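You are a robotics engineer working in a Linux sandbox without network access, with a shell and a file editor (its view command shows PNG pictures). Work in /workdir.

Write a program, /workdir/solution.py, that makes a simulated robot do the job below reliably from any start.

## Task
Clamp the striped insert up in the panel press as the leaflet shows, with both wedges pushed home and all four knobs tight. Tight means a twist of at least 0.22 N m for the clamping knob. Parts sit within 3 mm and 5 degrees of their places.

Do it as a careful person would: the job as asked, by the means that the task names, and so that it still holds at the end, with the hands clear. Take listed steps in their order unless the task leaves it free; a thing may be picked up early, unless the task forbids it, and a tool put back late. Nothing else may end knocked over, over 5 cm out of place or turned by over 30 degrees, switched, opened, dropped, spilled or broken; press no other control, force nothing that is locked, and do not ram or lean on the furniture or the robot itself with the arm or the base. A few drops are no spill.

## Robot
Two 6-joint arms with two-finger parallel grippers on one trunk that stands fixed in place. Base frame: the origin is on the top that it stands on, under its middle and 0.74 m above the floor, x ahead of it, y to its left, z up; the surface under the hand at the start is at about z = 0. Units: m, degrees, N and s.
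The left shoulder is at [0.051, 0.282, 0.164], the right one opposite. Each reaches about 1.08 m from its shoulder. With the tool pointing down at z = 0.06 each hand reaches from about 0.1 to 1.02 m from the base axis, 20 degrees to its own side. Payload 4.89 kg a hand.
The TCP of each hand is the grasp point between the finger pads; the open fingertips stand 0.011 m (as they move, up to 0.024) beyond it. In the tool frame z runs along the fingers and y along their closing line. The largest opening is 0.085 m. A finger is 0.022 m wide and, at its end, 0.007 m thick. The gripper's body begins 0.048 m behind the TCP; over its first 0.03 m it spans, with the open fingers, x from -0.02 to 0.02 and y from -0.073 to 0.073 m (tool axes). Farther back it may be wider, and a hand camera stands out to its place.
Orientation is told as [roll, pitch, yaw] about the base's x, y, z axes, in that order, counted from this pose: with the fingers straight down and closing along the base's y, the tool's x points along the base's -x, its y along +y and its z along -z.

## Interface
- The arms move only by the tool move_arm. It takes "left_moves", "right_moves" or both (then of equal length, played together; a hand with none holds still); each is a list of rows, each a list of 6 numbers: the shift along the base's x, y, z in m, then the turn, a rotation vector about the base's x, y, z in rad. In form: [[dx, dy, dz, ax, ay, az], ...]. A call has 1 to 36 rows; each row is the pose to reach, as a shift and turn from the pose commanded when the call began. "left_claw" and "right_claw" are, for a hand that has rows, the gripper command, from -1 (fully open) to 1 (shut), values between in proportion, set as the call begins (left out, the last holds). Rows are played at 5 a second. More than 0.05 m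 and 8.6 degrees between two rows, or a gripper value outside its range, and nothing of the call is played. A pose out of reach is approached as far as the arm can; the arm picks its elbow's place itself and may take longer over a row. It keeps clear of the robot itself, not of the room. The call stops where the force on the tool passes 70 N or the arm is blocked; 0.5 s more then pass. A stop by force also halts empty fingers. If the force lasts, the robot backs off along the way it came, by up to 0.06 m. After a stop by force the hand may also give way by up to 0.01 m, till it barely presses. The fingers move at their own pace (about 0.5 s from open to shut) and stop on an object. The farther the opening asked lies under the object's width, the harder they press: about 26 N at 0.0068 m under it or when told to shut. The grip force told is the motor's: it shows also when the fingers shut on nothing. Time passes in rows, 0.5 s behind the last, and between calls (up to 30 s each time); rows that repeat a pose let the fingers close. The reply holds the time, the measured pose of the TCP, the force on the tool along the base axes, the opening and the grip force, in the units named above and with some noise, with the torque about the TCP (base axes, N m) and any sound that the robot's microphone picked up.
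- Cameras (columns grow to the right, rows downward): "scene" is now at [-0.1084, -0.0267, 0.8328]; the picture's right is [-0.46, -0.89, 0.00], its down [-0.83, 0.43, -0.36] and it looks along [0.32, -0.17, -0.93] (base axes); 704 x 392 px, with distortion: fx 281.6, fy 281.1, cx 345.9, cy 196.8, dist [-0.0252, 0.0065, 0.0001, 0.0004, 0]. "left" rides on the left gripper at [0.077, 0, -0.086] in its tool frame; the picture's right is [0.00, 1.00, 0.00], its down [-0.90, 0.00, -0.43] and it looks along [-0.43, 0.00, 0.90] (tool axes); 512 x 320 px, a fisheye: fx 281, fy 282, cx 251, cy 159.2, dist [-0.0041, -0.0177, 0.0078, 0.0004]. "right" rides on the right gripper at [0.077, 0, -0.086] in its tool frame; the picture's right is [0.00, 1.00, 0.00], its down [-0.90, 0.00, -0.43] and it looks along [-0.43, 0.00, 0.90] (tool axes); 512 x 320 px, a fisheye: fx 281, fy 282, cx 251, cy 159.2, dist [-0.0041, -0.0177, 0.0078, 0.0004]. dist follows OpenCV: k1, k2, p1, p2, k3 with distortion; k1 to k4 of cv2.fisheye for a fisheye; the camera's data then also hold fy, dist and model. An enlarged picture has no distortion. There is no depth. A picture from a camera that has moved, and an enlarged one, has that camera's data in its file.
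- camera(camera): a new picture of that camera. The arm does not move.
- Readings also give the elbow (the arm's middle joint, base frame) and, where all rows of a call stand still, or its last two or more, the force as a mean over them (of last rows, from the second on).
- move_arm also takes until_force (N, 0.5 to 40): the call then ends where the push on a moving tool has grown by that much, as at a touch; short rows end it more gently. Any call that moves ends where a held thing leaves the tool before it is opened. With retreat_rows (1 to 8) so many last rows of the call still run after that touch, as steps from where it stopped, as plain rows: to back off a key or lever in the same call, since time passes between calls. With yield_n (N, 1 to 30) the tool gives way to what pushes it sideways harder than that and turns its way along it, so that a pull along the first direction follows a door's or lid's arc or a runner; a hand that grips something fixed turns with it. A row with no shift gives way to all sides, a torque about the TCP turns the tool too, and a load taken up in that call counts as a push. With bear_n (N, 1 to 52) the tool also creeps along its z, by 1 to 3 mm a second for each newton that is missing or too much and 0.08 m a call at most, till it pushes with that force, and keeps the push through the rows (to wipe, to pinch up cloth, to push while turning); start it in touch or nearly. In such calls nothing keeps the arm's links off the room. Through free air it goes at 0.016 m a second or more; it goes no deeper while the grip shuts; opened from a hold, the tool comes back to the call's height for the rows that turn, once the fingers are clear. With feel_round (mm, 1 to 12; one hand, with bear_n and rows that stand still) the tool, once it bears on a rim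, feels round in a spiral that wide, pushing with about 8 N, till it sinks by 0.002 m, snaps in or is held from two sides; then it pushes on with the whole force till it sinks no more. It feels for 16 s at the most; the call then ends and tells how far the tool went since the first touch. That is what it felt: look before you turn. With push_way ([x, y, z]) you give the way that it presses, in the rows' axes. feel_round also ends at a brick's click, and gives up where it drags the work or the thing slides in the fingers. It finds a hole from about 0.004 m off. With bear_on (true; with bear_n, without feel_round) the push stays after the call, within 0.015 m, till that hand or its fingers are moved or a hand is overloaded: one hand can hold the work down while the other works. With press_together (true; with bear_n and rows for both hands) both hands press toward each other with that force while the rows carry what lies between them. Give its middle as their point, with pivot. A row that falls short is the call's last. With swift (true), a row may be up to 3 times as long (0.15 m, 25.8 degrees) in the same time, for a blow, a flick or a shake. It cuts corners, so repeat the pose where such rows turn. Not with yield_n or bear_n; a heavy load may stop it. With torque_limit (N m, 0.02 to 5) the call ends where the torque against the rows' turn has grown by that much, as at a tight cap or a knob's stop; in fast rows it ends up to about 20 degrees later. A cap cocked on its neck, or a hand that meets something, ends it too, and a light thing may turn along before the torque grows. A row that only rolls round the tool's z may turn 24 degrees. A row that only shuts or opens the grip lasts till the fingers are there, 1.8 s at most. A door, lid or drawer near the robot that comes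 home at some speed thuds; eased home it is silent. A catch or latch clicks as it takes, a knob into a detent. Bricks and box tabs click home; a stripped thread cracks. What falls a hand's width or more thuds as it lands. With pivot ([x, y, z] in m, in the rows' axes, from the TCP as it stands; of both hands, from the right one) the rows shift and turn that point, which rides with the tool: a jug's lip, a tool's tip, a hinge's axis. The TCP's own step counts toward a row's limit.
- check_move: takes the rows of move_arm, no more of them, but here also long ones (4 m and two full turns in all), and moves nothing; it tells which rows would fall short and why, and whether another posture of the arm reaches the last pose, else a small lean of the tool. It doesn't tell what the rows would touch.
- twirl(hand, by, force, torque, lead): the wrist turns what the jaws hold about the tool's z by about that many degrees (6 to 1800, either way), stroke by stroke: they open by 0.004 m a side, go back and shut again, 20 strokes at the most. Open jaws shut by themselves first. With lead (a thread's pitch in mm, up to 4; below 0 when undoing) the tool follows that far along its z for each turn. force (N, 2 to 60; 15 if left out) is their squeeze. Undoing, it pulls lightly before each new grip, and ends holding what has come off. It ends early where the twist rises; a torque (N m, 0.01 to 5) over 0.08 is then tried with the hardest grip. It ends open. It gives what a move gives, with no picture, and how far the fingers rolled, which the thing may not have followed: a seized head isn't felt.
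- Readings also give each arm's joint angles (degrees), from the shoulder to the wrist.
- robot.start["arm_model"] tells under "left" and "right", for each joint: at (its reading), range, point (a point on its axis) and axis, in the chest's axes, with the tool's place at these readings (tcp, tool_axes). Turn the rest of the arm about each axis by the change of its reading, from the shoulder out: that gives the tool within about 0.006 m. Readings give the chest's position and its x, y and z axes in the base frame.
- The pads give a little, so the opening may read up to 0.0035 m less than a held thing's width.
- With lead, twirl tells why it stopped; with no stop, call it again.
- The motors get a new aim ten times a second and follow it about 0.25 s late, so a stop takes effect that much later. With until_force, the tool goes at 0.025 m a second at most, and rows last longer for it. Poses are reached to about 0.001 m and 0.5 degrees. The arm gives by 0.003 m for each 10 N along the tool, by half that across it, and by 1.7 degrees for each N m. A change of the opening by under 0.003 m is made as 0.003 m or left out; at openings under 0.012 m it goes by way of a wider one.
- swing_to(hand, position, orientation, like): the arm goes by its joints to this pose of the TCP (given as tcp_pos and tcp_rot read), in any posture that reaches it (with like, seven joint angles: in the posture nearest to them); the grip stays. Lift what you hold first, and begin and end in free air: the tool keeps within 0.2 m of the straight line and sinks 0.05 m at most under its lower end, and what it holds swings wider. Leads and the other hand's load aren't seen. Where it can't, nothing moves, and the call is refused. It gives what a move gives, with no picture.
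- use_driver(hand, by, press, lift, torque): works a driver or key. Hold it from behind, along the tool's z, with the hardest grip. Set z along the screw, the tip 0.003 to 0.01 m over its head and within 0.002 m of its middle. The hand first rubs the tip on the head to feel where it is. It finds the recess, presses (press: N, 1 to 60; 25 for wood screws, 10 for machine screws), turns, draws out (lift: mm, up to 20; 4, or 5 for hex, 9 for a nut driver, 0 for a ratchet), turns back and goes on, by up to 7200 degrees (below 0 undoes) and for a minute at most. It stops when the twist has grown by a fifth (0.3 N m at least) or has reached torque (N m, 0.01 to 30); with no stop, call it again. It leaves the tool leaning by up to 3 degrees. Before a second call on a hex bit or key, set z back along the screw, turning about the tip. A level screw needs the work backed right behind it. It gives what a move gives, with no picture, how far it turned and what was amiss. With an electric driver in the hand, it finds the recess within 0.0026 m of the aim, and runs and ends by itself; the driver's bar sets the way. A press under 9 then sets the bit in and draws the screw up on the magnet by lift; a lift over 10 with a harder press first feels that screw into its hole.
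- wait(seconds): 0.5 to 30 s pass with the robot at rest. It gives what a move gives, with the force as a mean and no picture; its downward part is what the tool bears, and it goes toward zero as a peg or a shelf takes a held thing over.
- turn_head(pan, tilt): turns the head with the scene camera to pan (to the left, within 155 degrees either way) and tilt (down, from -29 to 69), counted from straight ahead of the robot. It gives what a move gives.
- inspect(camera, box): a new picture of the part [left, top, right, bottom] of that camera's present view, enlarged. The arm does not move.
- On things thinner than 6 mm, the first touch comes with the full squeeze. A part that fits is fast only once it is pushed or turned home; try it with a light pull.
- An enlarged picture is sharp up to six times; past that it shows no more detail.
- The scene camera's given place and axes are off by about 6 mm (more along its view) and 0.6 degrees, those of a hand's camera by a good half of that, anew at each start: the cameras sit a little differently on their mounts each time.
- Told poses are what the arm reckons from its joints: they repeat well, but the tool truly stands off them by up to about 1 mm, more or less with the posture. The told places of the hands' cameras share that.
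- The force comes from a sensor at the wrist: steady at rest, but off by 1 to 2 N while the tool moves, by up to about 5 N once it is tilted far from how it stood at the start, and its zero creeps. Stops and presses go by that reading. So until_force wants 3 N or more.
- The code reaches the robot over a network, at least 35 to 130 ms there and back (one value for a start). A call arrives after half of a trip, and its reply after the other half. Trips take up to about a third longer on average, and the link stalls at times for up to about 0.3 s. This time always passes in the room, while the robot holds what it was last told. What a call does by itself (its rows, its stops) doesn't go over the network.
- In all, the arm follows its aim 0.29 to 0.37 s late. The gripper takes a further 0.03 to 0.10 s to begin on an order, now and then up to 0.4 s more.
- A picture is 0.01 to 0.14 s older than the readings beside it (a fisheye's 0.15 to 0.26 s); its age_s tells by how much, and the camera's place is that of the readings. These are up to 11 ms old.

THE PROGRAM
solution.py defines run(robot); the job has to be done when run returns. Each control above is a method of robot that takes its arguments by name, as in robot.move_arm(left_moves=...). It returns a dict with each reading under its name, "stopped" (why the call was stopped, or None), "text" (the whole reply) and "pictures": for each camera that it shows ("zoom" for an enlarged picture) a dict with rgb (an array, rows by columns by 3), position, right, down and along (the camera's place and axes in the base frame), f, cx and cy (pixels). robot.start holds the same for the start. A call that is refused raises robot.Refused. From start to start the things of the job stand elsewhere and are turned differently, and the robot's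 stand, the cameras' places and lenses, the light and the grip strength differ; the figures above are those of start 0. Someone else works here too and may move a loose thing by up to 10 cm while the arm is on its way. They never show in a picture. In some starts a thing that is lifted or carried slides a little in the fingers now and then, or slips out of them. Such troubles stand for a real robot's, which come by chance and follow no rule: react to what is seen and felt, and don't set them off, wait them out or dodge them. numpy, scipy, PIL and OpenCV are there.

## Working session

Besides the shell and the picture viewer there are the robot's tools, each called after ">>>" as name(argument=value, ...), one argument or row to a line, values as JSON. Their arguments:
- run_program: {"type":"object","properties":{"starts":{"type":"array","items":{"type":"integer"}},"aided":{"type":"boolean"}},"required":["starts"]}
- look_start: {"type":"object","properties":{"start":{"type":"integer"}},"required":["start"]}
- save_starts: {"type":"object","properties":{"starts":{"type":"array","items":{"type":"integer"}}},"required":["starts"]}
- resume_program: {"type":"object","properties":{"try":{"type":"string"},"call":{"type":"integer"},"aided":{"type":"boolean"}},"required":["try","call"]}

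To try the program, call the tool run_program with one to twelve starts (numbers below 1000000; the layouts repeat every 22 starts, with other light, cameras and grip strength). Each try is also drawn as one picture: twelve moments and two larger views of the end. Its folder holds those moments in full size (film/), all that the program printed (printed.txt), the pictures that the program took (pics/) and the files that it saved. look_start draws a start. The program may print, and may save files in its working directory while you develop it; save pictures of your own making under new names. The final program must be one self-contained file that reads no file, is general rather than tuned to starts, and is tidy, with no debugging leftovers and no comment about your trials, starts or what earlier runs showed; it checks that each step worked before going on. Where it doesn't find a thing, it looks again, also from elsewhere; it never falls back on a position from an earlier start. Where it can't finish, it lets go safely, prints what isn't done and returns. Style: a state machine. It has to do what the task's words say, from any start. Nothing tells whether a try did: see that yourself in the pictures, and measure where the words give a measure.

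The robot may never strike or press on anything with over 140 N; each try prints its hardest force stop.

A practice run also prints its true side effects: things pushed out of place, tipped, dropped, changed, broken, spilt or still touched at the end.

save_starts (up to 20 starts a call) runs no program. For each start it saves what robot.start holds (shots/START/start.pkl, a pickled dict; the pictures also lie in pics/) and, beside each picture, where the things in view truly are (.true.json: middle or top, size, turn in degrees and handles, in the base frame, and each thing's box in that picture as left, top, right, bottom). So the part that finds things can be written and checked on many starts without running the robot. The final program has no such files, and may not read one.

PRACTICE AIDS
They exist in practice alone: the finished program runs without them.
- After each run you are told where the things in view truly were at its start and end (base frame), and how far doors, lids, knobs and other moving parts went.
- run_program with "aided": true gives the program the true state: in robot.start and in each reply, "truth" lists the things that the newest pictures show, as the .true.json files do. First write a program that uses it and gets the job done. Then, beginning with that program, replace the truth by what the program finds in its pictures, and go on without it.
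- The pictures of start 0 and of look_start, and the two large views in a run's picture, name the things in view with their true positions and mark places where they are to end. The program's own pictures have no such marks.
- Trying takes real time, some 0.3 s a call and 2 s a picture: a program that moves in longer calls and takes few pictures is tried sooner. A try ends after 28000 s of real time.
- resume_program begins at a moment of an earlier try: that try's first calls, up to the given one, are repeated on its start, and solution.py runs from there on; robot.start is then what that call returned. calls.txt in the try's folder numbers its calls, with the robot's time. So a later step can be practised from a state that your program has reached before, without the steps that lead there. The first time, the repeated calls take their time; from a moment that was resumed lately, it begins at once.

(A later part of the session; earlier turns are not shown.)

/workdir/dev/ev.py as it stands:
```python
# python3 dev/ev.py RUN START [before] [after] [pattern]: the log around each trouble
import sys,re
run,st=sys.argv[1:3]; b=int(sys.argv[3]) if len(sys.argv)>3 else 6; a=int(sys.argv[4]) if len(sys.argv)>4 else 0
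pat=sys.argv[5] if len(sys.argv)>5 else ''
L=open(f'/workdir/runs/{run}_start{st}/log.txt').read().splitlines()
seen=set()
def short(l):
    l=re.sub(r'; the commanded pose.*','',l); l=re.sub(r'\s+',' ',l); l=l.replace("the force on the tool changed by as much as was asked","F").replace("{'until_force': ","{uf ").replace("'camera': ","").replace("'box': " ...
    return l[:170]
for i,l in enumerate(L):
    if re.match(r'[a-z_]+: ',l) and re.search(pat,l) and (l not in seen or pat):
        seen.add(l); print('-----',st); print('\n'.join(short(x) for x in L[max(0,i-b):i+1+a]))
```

```bash
cd /workdir && python3 dev/ev.py 017 17 8 0 "carry|maple"; python3 dev/ev.py 017 17 22 0 "seat";  python3 dev/ev.py 017 1 22 0 "seat"; python3 dev/ev.py 017 6 7 0 "padauk stave$";  python3 dev/ev.py 017 8 7 0 "walnut strip$"; python3 dev/ev.py 017 11 9 22 "pick"
```

```text
----- 17
== pick maple stave call 52 t 130 cpu 37
 # 53 r 8 [ 0.4138 -0.3506 0.0274 -90.8964] {uf 6.0} err [-0.2 -0.3 0.5] [-0.2, 0.0] F [-0.6 0.5 0.4] w 0.0479 
 # 54 r 1 [ 0.4138 -0.3506 0.0274 -90.8964] 0.0 err [-0.3 -0.3 0.6] [-0.2, 0.0] F [0.3 0.6 0.4] w 0.0338 
 # 55 r 4 [ 0.4138 -0.3506 0.0474 -90.8964] err [ 0. -0.5 -0.1] [-0.2, 0.1] F [ 0.5 0.6 -0.8] w 0.0338 
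 # 56 inspect {'right', [138, 0, 365, 249]}
 fit fit_held d [-0.1 0.35 0.23 -0.1 0.06 0. ] sup 1.0 66
== carry maple stave call 56 t 135 cpu 37
 # 58 r 24 [ 0.3468 -0.1089 0.0778 -89.7995] err [ 43. -156.5 32.7] [-0.1, -0.1] F [ 0.3 -0.2 -0.2] w 0.0 stopped in row 9 (right hand): the held thing left the tool
carry: the arm was stopped on its way: stopped in row 9 (right hand): the held thing left the tool
----- 17
== close_in maple stave call 66 t 145 cpu 38
 # 68 r 7 [ 0.4003 -0.2888 0.0574 -100.585 ] 0.048 err [-0.5 -0.2 -0.2] [0.1, 0.0] F [ 0.1 -0.5 0.5] w 0.0479 
== pick maple stave call 68 t 147 cpu 39
 # 69 r 8 [ 0.4003 -0.2888 0.0274 -100.585 ] {uf 6.0} err [ 0. -0.2 -0.1] [0.1, 0.0] F [-0.5 0. 0.7] w 0.0479 
 # 70 r 1 [ 0.4003 -0.2888 0.0274 -100.585 ] 0.0 err [ 0. -0.2 -0.1] [0.1, 0.0] F [-0.7 0.1 0.4] w 0.0335 
 # 71 r 4 [ 0.4003 -0.2888 0.0474 -100.585 ] err [-0.1 -0.1 -0.2] [0.1, 0.0] F [ 0.4 0.1 -0.5] w 0.0335 
 # 72 inspect {'right', [137, 0, 365, 250]}
 fit fit_held d [ 0.14 0.02 0.13 0.31 -0.45 0. ] sup 0.19 59
pick: the maple stave doesn't show in the hand as it should
----- 17
== pick pressure bar call 259 t 478 cpu 54
 # 260 r 8 [ 0.4307 -0.5045 0.0293 -10.3092] {uf 6.0} err [-0.1 -0.2 -0.2] [0.3, 0.2] F [-0.2 0. 0.6] w 0.0338 
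 # 261 r 1 [ 0.4307 -0.5045 0.0293 -10.3092] 0.0 err [-0.1 -0.2 -0.1] [0.3, 0.2] F [-0.2 -0.1 0.3] w 0.0202 
 # 262 r 4 [ 0.4307 -0.5045 0.0493 -10.3092] err [-0.3 -0.2 0.3] [0.3, 0.3] F [-0.7 0.2 -0.2] w 0.0202 
 # 263 inspect {'right', [159, 0, 343, 245]}
 fit fit_held d [-0.28 0.4 -0.87 -0.12 0.25 0. ] sup 1.0 58
== carry pressure bar call 263 t 482 cpu 54
 # 265 r 36 [ 0.2495 -0.161 0.0821 82.2166] err [ 147.5 -280.1 -18. ] [0.1, 0.2] F [-0.4 -0.6 0.5] w 0.0 stopped in row 6 (right hand): the held thing left the tool
carry: the arm was stopped on its way: stopped in row 6 (right hand): the held thing left the tool
----- 17
 # 149 r 1 [ 0.466 -0.1517 0.0274 90.4114] 0.0 err [0.1 0.5 0.1] [0.0, 0.0] F [-0.4 -0.4 1.1] w 0.0338 
 # 150 r 4 [ 0.466 -0.1517 0.0474 90.4114] err [ 0.8 0.2 -0.2] [0.0, 0.0] F [-0.4 0.2 -0.7] w 0.0338 
 # 151 inspect {'right', [137, 0, 365, 249]}
 fit fit_held d [-0.27 0.12 0.49 -0.38 -0.32 0. ] sup 0.98 65
== carry padauk stave call 151 t 282 cpu 48
 # 153 r 21 [ 0.2994 -0.1306 0.077 90.4787] err [ 0.7 0.1 -0.2] [0.0, 0.0] F [ 0.5 0.6 -0.3] w 0.0338 
== seat padauk stave call 153 t 288 cpu 48
 # 154 inspect {'right', [142, 0, 361, 250]}
 fit fit_held d [ 0.57 -0.51 -0.63 -0.2 -0.97 0. ] sup 0.75 65
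 fit press_in d [-0.04 0.03 0. -0. 0. 0. ] sup 0.93 70
 # 155 r 3 [ 0.2989 -0.1322 0.0716 90.68 ] err [ 0.1 0.5 -0. ] [0.0, 0.0] F [-0.1 0.4 -0.7] w 0.0338 
 # 156 inspect {'right', [155, 0, 348, 250]}
 fit fit_held d [ 0.59 -0.02 -0.03 -0.02 0.06 0. ] sup 0.79 61
 fit press_in d [ 0. -0.15 0. 0.01 0. 0. ] sup 0.85 55
 # 157 r 3 [ 0.2989 -0.1324 0.0697 90.7099] err [ 0.2 -0.3 -0.7] [0.0, 0.0] F [ 0.2 0.2 -0.6] w 0.0338 
 # 158 r 7 [ 0.2987 -0.132 0.0497 90.7099] {uf 6.0} err [ 1. -0.3 12.1] [0.0, 0.6] F [ 0.2 -0.2 0.5] w 0.0338 stopped in row 6 (right hand): F
 # 159 r 10 [ 0.2988 -0.1345 0.0603 90.7099] {uf 20.0} err [0.2 3.3 0.5] [-0.1, -1.1] F [-0.4 10.2 -0.7] w 0.0338 
 # 160 r 1 [ 0.2987 -0.132 0.0603 90.7099] err [-0. 1. 0.1] [0.0, -0.7] F [-0.4 3.1 -1.1] w 0.0338 
 # 161 r 4 [ 0.2987 -0.132 0.0497 90.7099] {uf 6.0} err [-0. 0.6 7.2] [-0.1, -0.7] F [-0.4 0.6 -0.9] w 0.0338 stopped in row 4 (right hand): F
 # 162 r 13 [ 0.2988 -0.1355 0.0554 90.7099] {uf 20.0} err [0. 4. 1.4] [-0.1, -0.8] F [-0.4 17.1 1.7] w 0.0338 
 # 163 r 1 [ 0.2987 -0.132 0.0554 90.7099] err [-0.2 0.9 0.8] [-0.1, -0.2] F [-1.2 3.5 2.5] w 0.0338 
 # 164 r 2 [ 0.2987 -0.132 0.0497 90.7099] {uf 6.0} err [-0.2 0.7 5.1] [-0.1, -0.4] F [-0.1 4.1 0.9] w 0.0338 stopped in row 2 (right hand): F
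seat: the padauk stave doesn't go down
----- 1
 # 83 l 1 [ 0.2219 -0.3677 0.0285 -92.3401] 0.0 err [0.7 0. 0.7] [-0.3, -0.2] F [-0.4 0. -0.2] w 0.0141 
 # 84 l 4 [ 0.2219 -0.3677 0.0485 -92.3401] err [0.5 0. 0. ] [-0.3, -0.2] F [-0.1 0.5 -1.1] w 0.0141 
 # 85 inspect {'left', [166, 9, 340, 249]}
 fit fit_held d [ 0.33 -0.09 -0.03 -0.17 0.1 0. ] sup 1.0 43
== carry walnut strip call 85 t 203 cpu 39
 # 87 l 30 [ 0.3233 -0.0431 0.0792 -89.8525] err [ 0.4 -0.3 0.8] [0.1, -0.1] F [-0.4 -0.1 -0.7] w 0.0141 
== seat walnut strip call 87 t 210 cpu 39
 # 88 inspect {'left', [171, 14, 334, 249]}
 fit fit_held d [ 0.02 0.14 -0.55 0.16 0.14 0. ] sup 0.87 45
 fit press_in d [0.17 0.02 0. 0.04 0. 0. ] sup 0.82 122
 # 89 l 3 [ 0.3234 -0.0449 0.0738 -89.982 ] err [0.2 0.4 0.4] [0.1, -0.1] F [ 0. 0.6 -0.5] w 0.0141 
 # 90 inspect {'left', [184, 19, 321, 248]}
 fit fit_held d [ 0.03 0. -0.11 0.03 -0.05 0. ] sup 0.86 44
 fit press_in d [-0.04 0.01 0. -0.01 0. 0. ] sup 0.81 88
 # 91 l 3 [ 0.3232 -0.0449 0.0719 -90.0575] err [0.3 0.5 0.4] [0.0, -0.1] F [-0.1 0.3 -0.9] w 0.0141 
 # 92 l 7 [ 0.3228 -0.0454 0.0519 -90.0575] {uf 6.0} err [ 1. -0.2 5. ] [0.0, -0.5] F [-0.5 0. 0.3] w 0.0141 stopped in row 7 (left hand): F
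 # 93 l 10 [ 0.3228 -0.0429 0.0554 -90.0575] {uf 20.0} err [-0.2 -0.3 1.1] [-0.3, 0.5] F [ 0. -1.3 2.2] w 0.0141 
 # 94 l 1 [ 0.3228 -0.0454 0.0554 -90.0575] err [0.2 0.8 1.3] [-0.3, 0.6] F [-0.6 0.9 2.1] w 0.0141 
 # 95 l 2 [ 0.3228 -0.0454 0.0519 -90.0575] {uf 6.0} err [0.1 0.8 4.8] [-0.3, 0.5] F [-0.3 0.1 0.1] w 0.0141 stopped in row 2 (left hand): F
 # 96 l 13 [ 0.3228 -0.0419 0.0552 -90.0575] {uf 20.0} err [ 0.1 -1.5 1.3] [0.2, 0.3] F [-0.6 -2.2 3.4] w 0.0141 
 # 97 l 1 [ 0.3228 -0.0454 0.0552 -90.0575] err [-0.5 0.6 1.5] [0.1, 0.2] F [-1.1 4.2 3. ] w 0.0141 
 # 98 l 2 [ 0.3228 -0.0454 0.0519 -90.0575] {uf 6.0} err [-0.5 0.3 4.9] [0.2, 0.1] F [-0.3 -0.2 0. ] w 0.0141 stopped in row 2 (left hand): F
seat: the walnut strip doesn't go down
----- 6
 # 111 r 17 [ 0.3043 -0.3805 0.1124 -96.1934] 0.048 err [-0.2 -0.4 -0.4] [-0.1, 0.0] F [0.1 0.5 0.1] w 0.048 
 # 112 inspect {'right', [103, 0, 401, 269]}
== close_in padauk stave call 112 t 256 cpu 41
 # 114 r 7 [ 0.3049 -0.3799 0.0574 -96.0436] 0.048 err [ 0.2 -0.3 -0.6] [-0.1, 0.0] F [0.1 0.1 0.3] w 0.048 
== pick padauk stave call 114 t 259 cpu 41
 # 115 r 8 [ 0.3049 -0.3799 0.0274 -96.0436] {uf 6.0} err [-0. -0.5 1.1] [-0.1, 0.0] F [0.4 0.1 0.5] w 0.048 
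 # 116 r 1 [ 0.3049 -0.3799 0.0274 -96.0436] 0.0 err [-0. -0.4 1. ] [-0.1, 0.0] F [ 0.1 -0.2 0.4] w 0.0 
pick: the fingers didn't shut on the padauk stave
----- 8
 # 78 l 25 [ 0.186 -0.3016 0.1135 -93.0274] 0.028 err [ 0.5 0.5 -0.3] [-0.1, 0.1] F [-0.1 0.8 0.4] w 0.0277 
 # 79 inspect {'left', [105, 0, 398, 267]}
== close_in walnut strip call 79 t 190 cpu 39
 # 81 l 7 [ 0.1869 -0.3013 0.0585 -93.0792] 0.028 err [-0.3 0.6 0.3] [-0.1, 0.1] F [-0.5 0.7 1. ] w 0.0277 
== pick walnut strip call 81 t 193 cpu 39
 # 82 l 8 [ 0.1869 -0.3013 0.0285 -93.0792] {uf 6.0} err [ 0.1 0.1 -0.1] [-0.1, 0.1] F [0.4 0.8 0.9] w 0.0277 
 # 83 l 1 [ 0.1869 -0.3013 0.0285 -93.0792] 0.0 err [ 0.1 0.1 -0.1] [-0.1, 0.1] F [0. 1. 1.] w 0.0 
pick: the fingers didn't shut on the walnut strip
----- 8
 # 152 check ["row 19 (row 19: the arm would meet the robot's body; short by 0.011 m and 0.0 degrees; n
 # 153 check ["row 19 (row 19: the arm would meet the robot's body; short by 0.015 m and 0.0 degrees; n
 # 154 check ["row 19 (row 19: the arm would meet the robot's body; short by 0.015 m and 0.0 degrees; n
 # 155 check ["row 19 (row 19: the arm would meet the robot's body; short by 0.015 m and 0.0 degrees; n
 # 156 check ['row 19, 20 (row 19: the arm would meet the other arm; short by 0.051 m and 0.0 degrees; 
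 # 157 check ['row 19, 20 (row 19: the arm would meet the other arm; short by 0.051 m and 0.0 degrees; 
 # 158 check ['row 19, 20 (row 19: the arm would meet the other arm; short by 0.051 m and 0.0 degrees; 
approach: no hand can get at a walnut strip
----- 11
 fit calibrate d [-2.62 2.04 0. -0.22 0. 0. ] sup 0.97 3347 [ 2.42 -1.02 -7.02 0.17 0.13 -0.25]
 fit find_leaflet d [-0.18 0. 0. -0.26 0. 0. ] sup 1.0 94
== approach maple stave call 47 t 97 cpu 37
 # 49 r 11 [ 0.4048 -0.4059 0.1124 -91.4775] 0.048 err [-0. -0.3 0.2] [-0.2, -0.1] F [-0.2 -0.8 0.6] w 0.0479 
 # 50 inspect {'right', [104, 0, 399, 268]}
== close_in maple stave call 50 t 130 cpu 38
 # 52 r 7 [ 0.4046 -0.4058 0.0574 -91.4981] 0.048 err [-0.1 -0.3 0.2] [-0.2, -0.1] F [-0.8 0. 0.5] w 0.0479 
== pick maple stave call 52 t 133 cpu 38
 # 53 r 8 [ 0.4046 -0.4058 0.0274 -91.4981] {uf 6.0} err [-0.4 -0.5 7.6] [-0.3, -0.1] F [-0.1 -0.7 2.1] w 0.0479 stopped in row 8 (right hand): F
pick: the fingers met something beside the maple stave
== recover maple stave call 53 t 136 cpu 38
 # 55 r 8 [ 0.4042 -0.4063 0.115 -91.3 ] err [-0.3 0.2 -0.5] [0.3, -0.1] F [ 0.2 -0.6 0.6] w 0.0479 
== search maple stave call 55 t 139 cpu 38
 # 57 r 6 [ 0.4045 -0.4469 0.24 -90. ] 0.085 err [ 0.2 0.7 -0.6] [0.1, 0.4] F [-0.3 0.1 0.4] w 0.0851 
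 # 58 inspect {'right', [85, 0, 415, 226]}
== approach maple stave call 58 t 141 cpu 38
 # 60 r 7 [ 0.3945 -0.3377 0.1124 -91.7814] 0.048 err [-0.1 0.5 -0.6] [0.4, 0.1] F [-0.7 -0.8 1.1] w 0.0479 
 # 61 inspect {'right', [102, 0, 398, 270]}
== close_in maple stave call 61 t 144 cpu 39
 # 63 r 7 [ 0.3946 -0.3377 0.0574 -91.7594] 0.048 err [ 0. 0.5 -0.5] [0.4, 0.1] F [-0.1 -0.5 1.4] w 0.0479 
== pick maple stave call 63 t 148 cpu 39
 # 64 r 8 [ 0.3946 -0.3377 0.0274 -91.7594] {uf 6.0} err [ 0.7 0.5 -0.3] [0.4, 0.1] F [0. 0.3 0.9] w 0.0479 
 # 65 r 1 [ 0.3946 -0.3377 0.0274 -91.7594] 0.0 err [ 0.6 0.6 -0.4] [0.4, 0.1] F [-0.2 0.4 1.1] w 0.0339 
 # 66 r 4 [ 0.3946 -0.3377 0.0474 -91.7594] err [ 0.2 0.9 -0.1] [0.4, 0.1] F [ 0.4 -1. -0.4] w 0.0339 
 # 67 inspect {'right', [135, 0, 364, 250]}
 fit fit_held d [-0.21 0.19 0.29 0.34 0.25 0. ] sup 0.98 66
== carry maple stave call 67 t 153 cpu 39
 # 69 r 24 [ 0.347 -0.1086 0.0767 -90.2637] err [ 0.3 0.1 -0.2] [0.0, 0.0] F [-0.6 -0.7 -0.1] w 0.0339 
== seat maple stave call 69 t 159 cpu 39
 # 70 inspect {'right', [140, 0, 359, 251]}
 fit fit_held d [-0.03 -0.09 -1.02 -0.1 -0.26 0. ] sup 1.0 66
 fit press_in d [-0.17 0.04 0. -0.01 0. 0. ] sup 0.94 111
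```

```bash
cd /workdir && ls && wc -l src/*.py && cat src/0_head.py src/1_shapes.py src/2_arm.py
```

```text
build.sh
dev
mont.py
pics
resume.py
runs
shots
solution.py
src
src_v15
start0
   63 src/0_head.py
  196 src/1_shapes.py
  189 src/2_arm.py
  407 src/3_vision.py
  177 src/4_plan.py
  287 src/5_cell.py
  480 src/6_job.py
 1799 total
"""Load the panel press as its leaflet shows and clamp it up."""
import copy
import itertools
import math
from dataclasses import dataclass, field

import cv2
import numpy as np
from scipy import ndimage
from scipy.spatial.transform import Rotation

HANDS = ("left", "right")


class Trouble(Exception):
    """A step did not go as it should."""


def wrap(angle, period=360.0):
    return (angle + period / 2) % period - period / 2


def turn_z(yaw):
    c, s = math.cos(math.radians(yaw)), math.sin(math.radians(yaw))
    return np.array([[c, -s, 0.0], [s, c, 0.0], [0.0, 0.0, 1.0]])


def to_world(frame, points):
    """Points of a level frame (x, y, yaw), 2-D or 3-D, in the base frame."""
    points = np.asarray(points, float)
    n = points.shape[-1]
    return points @ turn_z(frame[2])[:n, :n].T + np.array([frame[0], frame[1], 0.0])[:n]


def to_local(frame, points):
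    points = np.asarray(points, float)
    n = points.shape[-1]
    return (points - np.array([frame[0], frame[1], 0.0])[:n]) @ turn_z(frame[2])[:n, :n]


def compose(frame, inner):
    """A level frame that is given within another one, in the base frame."""
    return np.array([*to_world(frame, inner[:2]), frame[2] + inner[2]])


def relative(frame, other):
    """A level frame as seen from another one."""
    return np.array([*to_local(frame, other[:2]), wrap(other[2] - frame[2])])


def inverse(frame):
    return relative(frame, np.zeros(3))


def level(pose):
    """The level frame of a pose (x, y, z, yaw)."""
    return np.array([pose[0], pose[1], pose[3]])


def pose_at(frame, z):
    return np.array([frame[0], frame[1], z, frame[2]])


# ---------------------------------------------------------------- shapes

def box(x0, x1, y0, y1):
    return np.array([(x0, y0), (x1, y0), (x1, y1), (x0, y1)], float)


def ring(radius, count, centre=(0.0, 0.0)):
    angles = np.arange(count) * 2 * np.pi / count
    return np.column_stack([np.cos(angles), np.sin(angles)]) * np.reshape(radius, (-1, 1)) + centre


def mirrored(outline):
    return (outline * [1, -1])[::-1]


def along_outline(outline, spacing):
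    """Points on a counter-clockwise outline, and the outward normal at each."""
    points, normals = [], []
    for a, b in zip(outline, np.roll(outline, -1, axis=0)):
        length = np.linalg.norm(b - a)
        count = max(1, round(length / spacing))
        points.append(a + np.outer((np.arange(count) + 0.5) / count, b - a))
        normals.append(np.tile([(b - a)[1] / length, (a - b)[0] / length], (count, 1)))
    return np.vstack(points), np.vstack(normals)


@dataclass
class Prism:
    """An upright convex body."""
    outline: np.ndarray
    foot: float
    top: float

    def placed(self, frame, lift=0.0):
        return Prism(to_world(frame, self.outline), self.foot + lift, self.top + lift)

    def hides(self, eye, points, margin=0.001):
        """Which of the points it covers, seen from the eye."""
        edges = np.roll(self.outline, -1, axis=0) - self.outline
        normals = np.column_stack([edges[:, 1], -edges[:, 0], 0 * edges[:, 0]])
        normals /= np.linalg.norm(normals, axis=1)[:, None]
        offsets = np.r_[(normals[:, :2] * self.outline).sum(1), self.top, -self.foot] + margin
        normals = np.vstack([normals, [0, 0, 1], [0, 0, -1]])
        rate = (points - eye) @ normals.T
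        rate[abs(rate) < 1e-9] = 1e-9
        share = (offsets - normals @ eye) / rate
        enter = np.where(rate < 0, share, 0).max(1)
        return enter < np.minimum(np.where(rate > 0, share, 1).min(1), 1)

    def roof(self):
        """Points on its top: close together on the rim, farther apart within."""
        middle = self.outline.mean(0)
        rim = along_outline(self.outline, 0.002)[0]
        count = math.ceil(np.linalg.norm(rim - middle, axis=1).min() / 0.007)
        rings = [middle + (rim[::3] - middle) * share for share in np.arange(count) / count]
        return np.insert(np.vstack([self.outline, rim, *rings]), 2, self.top, axis=1)


class Edges:
    """Points on the edges of a model, with normals that point out of the material.

    Where a side faces the eye, its lower edge shows and its upper one is a mere crease.
    A plain model has one colour throughout.
    """

    def __init__(self, plain=True):
        self.plain = plain
        self.points, self.normals = np.zeros((0, 3)), np.zeros((0, 3))
        self.lower, self.upper = np.zeros(0, bool), np.zeros(0, bool)

    def add(self, outline, top, foot=None, spacing=0.005):
        points, normals = along_outline(outline, spacing)
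        for z, lower in ((top, False), (foot, True)):
            if z is not None:
                self.points = np.vstack([self.points, np.insert(points, 2, z, axis=1)])
                self.normals = np.vstack([self.normals, np.insert(normals, 2, 0.0, axis=1)])
                self.lower = np.r_[self.lower, np.full(len(points), lower)]
                self.upper = np.r_[self.upper, np.full(len(points), foot is not None and not lower)]
        return self

    def keep(self, which):
        self.points, self.normals = self.points[which], self.normals[which]
        self.lower, self.upper = self.lower[which], self.upper[which]


@dataclass(eq=False)
class Kind:
    """A kind of part. Its frame lies in the middle of its underside, x along its length."""
    name: str
    count: int
    outline: np.ndarray
    height: float
    tint: tuple = None
    period: float = 180.0
    edges: Edges = field(default_factory=Edges)

    @property
    def length(self):
        return float(np.ptp(self.outline[:, 0]))

    @property
    def width(self):
        return float(np.ptp(self.outline[:, 1]))

    def span(self, x):
        """The width that fingers meet at this place along it."""
        return 0.015 + (x + 0.008) / 7 if self is WEDGE else self.width


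def wooden(name, count, outline, height, tint, period=180.0):
    """tint: log ratios of red to green, green to blue and green to the bench's green."""
    spacing = 0.002 if period == 360 else 0.003
    return Kind(name, count, outline, height, tint, period, Edges().add(outline, height, 0.0, spacing))


MAPLE = wooden("maple stave", 2, box(-0.085, 0.085, -0.017, 0.017), 0.014, (0.14, 0.23, 0.72))
PADAUK = wooden("padauk stave", 1, box(-0.085, 0.085, -0.017, 0.017), 0.014, (0.78, 0.25, -0.20))
WALNUT = wooden("walnut strip", 2, box(-0.085, 0.085, -0.007, 0.007), 0.014, (0.31, 0.20, -0.19))
BAR = wooden("pressure bar", 1, box(-0.085, 0.085, -0.010, 0.010), 0.012, (-0.42, -0.34, 0.14))
CAUL = wooden("caul", 2, box(-0.119, 0.119, -0.012, 0.012), 0.020, (0.28, 0.49, 0.55))
WEDGE = wooden("wedge", 2, np.array([(-0.035, -0.005), (0.035, -0.01), (0.035, 0.01), (-0.035, 0.005)]),
               0.012, (0.29, 0.51, 0.48), period=360.0)
WASHER = Kind("washer", 4, ring(0.012, 40), 0.003, period=1.0)
KNOB = Kind("knob", 4, ring(0.018, 6), 0.024, period=60.0)
KINDS = (MAPLE, PADAUK, WALNUT, BAR, CAUL, WEDGE, WASHER, KNOB)

STUD_X, STUD_Y, STUD_TOP = 0.104, 0.060, 0.0685
PLATE_TOP, FENCE_TOP, FENCE_X = 0.024, 0.035, 0.078
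RAIL_TOP = 0.011
STAR = ring(0.0168 + 0.0015 * np.cos(np.arange(48) * np.pi / 4), 48)

for _x in (-STUD_X, STUD_X):
    CAUL.edges.add(ring(0.005, 16, (_x, 0.0))[::-1], CAUL.height)
WASHER.edges.add(ring(0.01208, 40), WASHER.height).add(ring(0.00425, 24)[::-1], WASHER.height)
KNOB.edges.add(STAR, KNOB.height).add(ring(0.005, 48)[::-1], KNOB.height)

# The press. Its frame lies on the bench amid the four studs, x towards the back fence.
PLATE = box(-0.122, 0.124, -0.114, 0.114)
SIDE_FENCE = box(-0.066, 0.092, 0.086, 0.097)
BLOCK = np.array([(-0.118, 0.041), (-0.0837, 0.041), (-0.091, 0.092), (-0.118, 0.092)])
STUDS = [(x, y) for x in (STUD_X, -STUD_X) for y in (STUD_Y, -STUD_Y)]
PRESS_BODY = [Prism(PLATE, 0.0, PLATE_TOP),
              Prism(box(FENCE_X, 0.092, -0.097, 0.097), PLATE_TOP, FENCE_TOP),
              *(Prism(o, PLATE_TOP, FENCE_TOP) for o in (SIDE_FENCE, mirrored(SIDE_FENCE))),
              *(Prism(o, PLATE_TOP, 0.036) for o in (BLOCK, mirrored(BLOCK))),
              *(Prism(ring(0.0042, 8, stud), PLATE_TOP, STUD_TOP) for stud in STUDS)]
PRESS_EDGES = Edges(plain=False).add(PLATE, PLATE_TOP).add(
    np.array([(-0.066, -0.097), (0.092, -0.097), (0.092, 0.097), (-0.066, 0.097),
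              (-0.066, 0.086), (FENCE_X, 0.086), (FENCE_X, -0.086), (-0.066, -0.086)]),
    FENCE_TOP, PLATE_TOP, 0.004)
for _outline in (BLOCK, mirrored(BLOCK)):
    PRESS_EDGES.add(_outline, 0.036, PLATE_TOP, 0.003)
for _stud in STUDS:
    PRESS_EDGES.add(ring(0.0031, 12, _stud), STUD_TOP)

# The leaflet: an A3 card that leans back from its foot.
LEAFLET_WIDTH = 0.42
LEAFLET_SHADE = Prism(box(0.0, 0.6, -LEAFLET_WIDTH / 2, LEAFLET_WIDTH / 2), 0.0, 0.03)
LEAFLET_POINTS = np.array([(0.16 * share, y, 0.25 * share) for share in np.linspace(0, 1, 50)
                           for y in np.linspace(-LEAFLET_WIDTH / 2, LEAFLET_WIDTH / 2, 60)])

# The robot's camera post: its round foot, its bracket and its column.
POST = [Prism(ring(0.052, 12), 0.0, 0.02), Prism(box(-0.12, 0.073, -0.027, 0.027), 0.068, 0.107),
        Prism(box(-0.15, 0.038, -0.025, 0.025), 0.0, 0.6)]

# The wall and the window's sill and frame on it, counted from the bench's back edge behind the press.
WALL = [Prism(box(0.0, 0.01, -0.9, 0.9), 0.0, 1.0), Prism(box(-0.068, 0.0, 0.21, 0.9), 0.17, 0.225),
        Prism(box(-0.04, -0.03, 0.21, 0.9), 0.2, 1.0)]


@dataclass(eq=False)
class Part:
    """A part, with the level frame (x, y, yaw) and the height of its underside."""
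    kind: Kind
    frame: np.ndarray
    z: float = 0.0
    score: float = 0.0
    pitch: float = 0.0

    @property
    def body(self):
        outline = ring(self.kind.length / 2, 12) if self.kind.tint is None else self.kind.outline
        return Prism(outline, 0.0, self.kind.height).placed(self.frame, self.z)

    @property
    def state(self):
        """x, y, z, yaw, pitch and roll."""
        return np.array([self.frame[0], self.frame[1], self.z, self.frame[2], self.pitch, 0.0])

    def placed(self, frame, lift=0.0):
        return Part(self.kind, compose(frame, self.frame), self.z + lift, self.score, self.pitch)

    def distance(self, point):
        return float(np.hypot(self.frame[0] - point[0], self.frame[1] - point[1]))


# ---------------------------------------------------------------- the arms

TOOL_DOWN = np.diag([-1.0, 1.0, -1.0])
FULL_OPENING = 0.085
ROLL_LIMIT = 168.0
WRIST_OFFSET = 0.134


def tip_length(opening):
    """How far the fingertips stand beyond the TCP at this opening."""
    return math.sqrt(0.0575 ** 2 - (opening / 2 - 0.0057) ** 2) - 0.033


def hand_boxes(opening):
    """The hand in its level frame as boxes: x from, x to, |y| from, |y| to, underside over the TCP."""
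    half, tip = opening / 2, -tip_length(opening)
    return np.array([(-0.011, 0.011, half, half + 0.007, tip),
                     (-0.011, 0.011, half, half + 0.013, tip + 0.007),
                     (-0.0195, 0.0195, half, half + 0.019, tip + 0.030),
                     (-0.0195, 0.0195, half, half + 0.032, tip + 0.040),
                     (-0.020, 0.020, 0.0, 0.060 + 0.3 * half, 0.048),
                     (-0.103, 0.056, 0.0, 0.020, 0.066),
                     (-0.041, 0.041, 0.0, 0.043, 0.078)])


class Arm:
    """One arm with its fingers straight down. A pose is (x, y, z, yaw)."""

    def __init__(self, robot, hand):
        self.robot, self.hand = robot, hand
        self.side = 1.0 if hand == "left" else -1.0
        start = robot.start
        self.base = (np.array(start["chest position"])
                     + np.array(start["arm_model"][hand]["point"][0]))[:2]
        self.reply = start
        self.parked = False
        self.resync()
        self.lens = picture = start["pictures"][hand]
        self.eye = (picture["position"] - self.position) @ self.axes
        self.eye_axes = np.array([picture[name] for name in ("right", "down", "along")]) @ self.axes
        self.mount = np.zeros(6)
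        self.press = None

    def read(self, name):
        return self.reply[f"{self.hand}_{name}"]

    @property
    def position(self):
        return np.array(self.read("tcp_pos"), float)

    @property
    def axes(self):
        return Rotation.from_euler("xyz", self.read("tcp_rot"), degrees=True).as_matrix() @ TOOL_DOWN

    @property
    def pose(self):
        return self.unwound([*self.position, self.read("tcp_rot")[2]])

    @property
    def width(self):
        return self.read("width")

    @property
    def force(self):
        return np.array(self.read("wrist_force"), float)

    def resync(self):
        """Take the measured pose for the commanded one."""
        roll, pitch, yaw = self.read("tcp_rot")
        self.aim, self.aim_tilt = self.pose, turn_z(yaw) @ np.radians([roll, pitch, 0.0])

    def settle(self):
        """In free air: make up for what the commanded pose has strayed from the measured one."""
        if np.linalg.norm(self.position - self.aim[:3]) > 0.001 or abs(np.array(self.read("tcp_rot")[:2])).max() > 0.45:
            self.resync()

    def heading(self, point):
        """The way the arm faces, and how far it stretches, with the TCP over this point."""
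        dx, dy = point[0] - self.base[0], point[1] - self.base[1]
        reach = math.sqrt(max(dx * dx + dy * dy - WRIST_OFFSET ** 2, 1e-6))
        angle = math.degrees(math.atan2(dy, dx) + self.side * math.atan2(WRIST_OFFSET, reach))
        return wrap(angle), reach

    def point_at(self, heading, reach):
        return to_world((*self.base, heading), [reach, -self.side * WRIST_OFFSET])

    def unwound(self, pose):
        """The same pose with the yaw that the wrist can come to without passing its stop."""
        heading = self.heading(pose)[0]
        return np.array([pose[0], pose[1], pose[2], heading + wrap(pose[3] - heading)])

    def roll(self, pose):
        return wrap(pose[3] - self.heading(pose)[0])

    def clear_of_itself(self, pose, boxes):
        """Whether these boxes of the hand and its load stay ahead of the arm's own shoulder."""
        corners = np.array([(x, sign * row[3]) for row in boxes for x in row[:2] for sign in (1, -1)])
        heading, reach = self.heading(pose)
        return reach + to_world((0, 0, pose[3] - heading), corners)[:, 0].min() > 0.07

    def arc(self, start, end, count=24):
        """Poses from start to end that go round the arm's own base."""
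        a, b = (np.array([*self.heading(p), p[2], self.roll(p)]) for p in (start, end))
        path = []
        for share in np.arange(1, count + 1) / count:
            heading, reach, z, roll = a + share * (b - a)
            path.append(np.array([*self.point_at(heading, reach), z, heading + roll]))
        return path

    def rows(self, path):
        rows = []
        for pose in path:
            turn = np.array([0.0, 0.0, math.radians(pose[3] - self.aim[3])])
            if abs(turn[2]) < 3.0:
                turn = (Rotation.from_rotvec(turn) * Rotation.from_rotvec(-self.aim_tilt)).as_rotvec()
            rows.append([float(v) for v in (*(np.asarray(pose[:3]) - self.aim[:3]), *turn)])
        return rows

    def spaced(self, path, step):
        """The path in even rows. step limits a row's length: one for all, or one for each leg."""
        path = np.array([self.aim, *path], float)
        moves = abs(np.diff(path, axis=0))
        length = np.linalg.norm(moves[:, :3], axis=1) + 0.0015 * moves[:, 3]
        along = np.r_[0.0, np.cumsum(np.maximum(length / step, moves[:, 3] / 7.5) + 1e-9)]
        marks = np.linspace(0, along[-1], max(1, math.ceil(along[-1] - 1e-6)) + 1)[1:]
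        return list(np.column_stack([np.interp(marks, along, column) for column in path.T]))

    def shortfall(self, path):
        """Why the arm could not follow this path, or None."""
        path = [*path[:-2][::max(1, math.ceil(len(path) / 30))], *path[-2:]]
        reply = self.robot.check_move(**{f"{self.hand}_moves": self.rows(path)})
        return reply.get(f"{self.hand} hand would fall short")

    def send(self, path, opening=None, **options):
        """One call of move_arm. True if it ran to its end."""
        if opening is not None:
            options[f"{self.hand}_claw"] = float(np.clip(1 - 2 * opening / FULL_OPENING, -1, 1))
        self.reply = self.robot.move_arm(**{f"{self.hand}_moves": self.rows(path)}, **options)
        self.aim, self.aim_tilt = np.array(path[-1], float), np.zeros(3)
        done = not self.reply["stopped"] and np.linalg.norm(self.position - self.aim[:3]) < 0.012
        if not done or "bear_n" in options:
            self.resync()
        return done

    def follow(self, path, step=0.045, hold=0, **options):
        path = self.spaced(path, step)
        path += [path[-1]] * hold
        while path:
            count = 1
            while count < min(36, len(path)) and abs(path[count][3] - self.aim[3]) < 165:
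                count += 1
            if not self.send(path[:count], **options):
                return False
            path = path[count:]
        return True

    def line(self, pose, **options):
        return self.follow([self.unwound(pose)], **options)

    def screw(self, angle, rate, lead=0.0, **options):
        """Roll clockwise by this angle, rate degrees a row, sinking by the lead for each turn."""
        count = math.ceil(abs(angle) / rate)
        change = np.array([0.0, 0.0, -lead / 360, -1.0]) * angle / count
        return self.send([self.aim + change * (row + 1) for row in range(count)], **options)

    def wait(self, seconds=0.5):
        self.reply = self.robot.wait(seconds=seconds)

    def raised(self, heading, reach):
        """A pose high over everything; the heading is counted outward."""
        return np.array([*self.point_at(self.side * heading, reach), 0.38, self.side * heading])

    def look(self, points):
        """An enlarged picture from the hand's camera that takes in these points."""
        local = ((points - self.position) @ self.axes - self.eye) @ self.eye_axes.T
        off = np.hypot(local[:, 0], local[:, 1]) + 1e-9
        pixels = self.lens["f"] * local[:, :2] * (np.arctan2(off, local[:, 2]) / off)[:, None]
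        pixels += self.lens["cx"], self.lens["cy"]
        size = np.array(self.lens["rgb"].shape[1::-1])
        low, high = np.clip(pixels.min(0), 0, size - 80), np.clip(pixels.max(0), 0, size)
        corners = [int(v) for v in (*low, *np.maximum(high, low + 80))]
        picture = self.robot.inspect(camera=self.hand, box=corners)["pictures"]["zoom"]
        fingers = [Prism(flip(box(*row[:4])), row[4], 0.078).placed(level(self.pose), self.position[2])
                   for row in hand_boxes(self.width)[:5] for flip in (np.array, mirrored)]
        axes = np.array([picture[name] for name in ("right", "down", "along")])
        eye = self.position + self.eye @ self.eye_axes.T @ axes
        return View({**picture, "position": eye}, self.mount, fingers)
```

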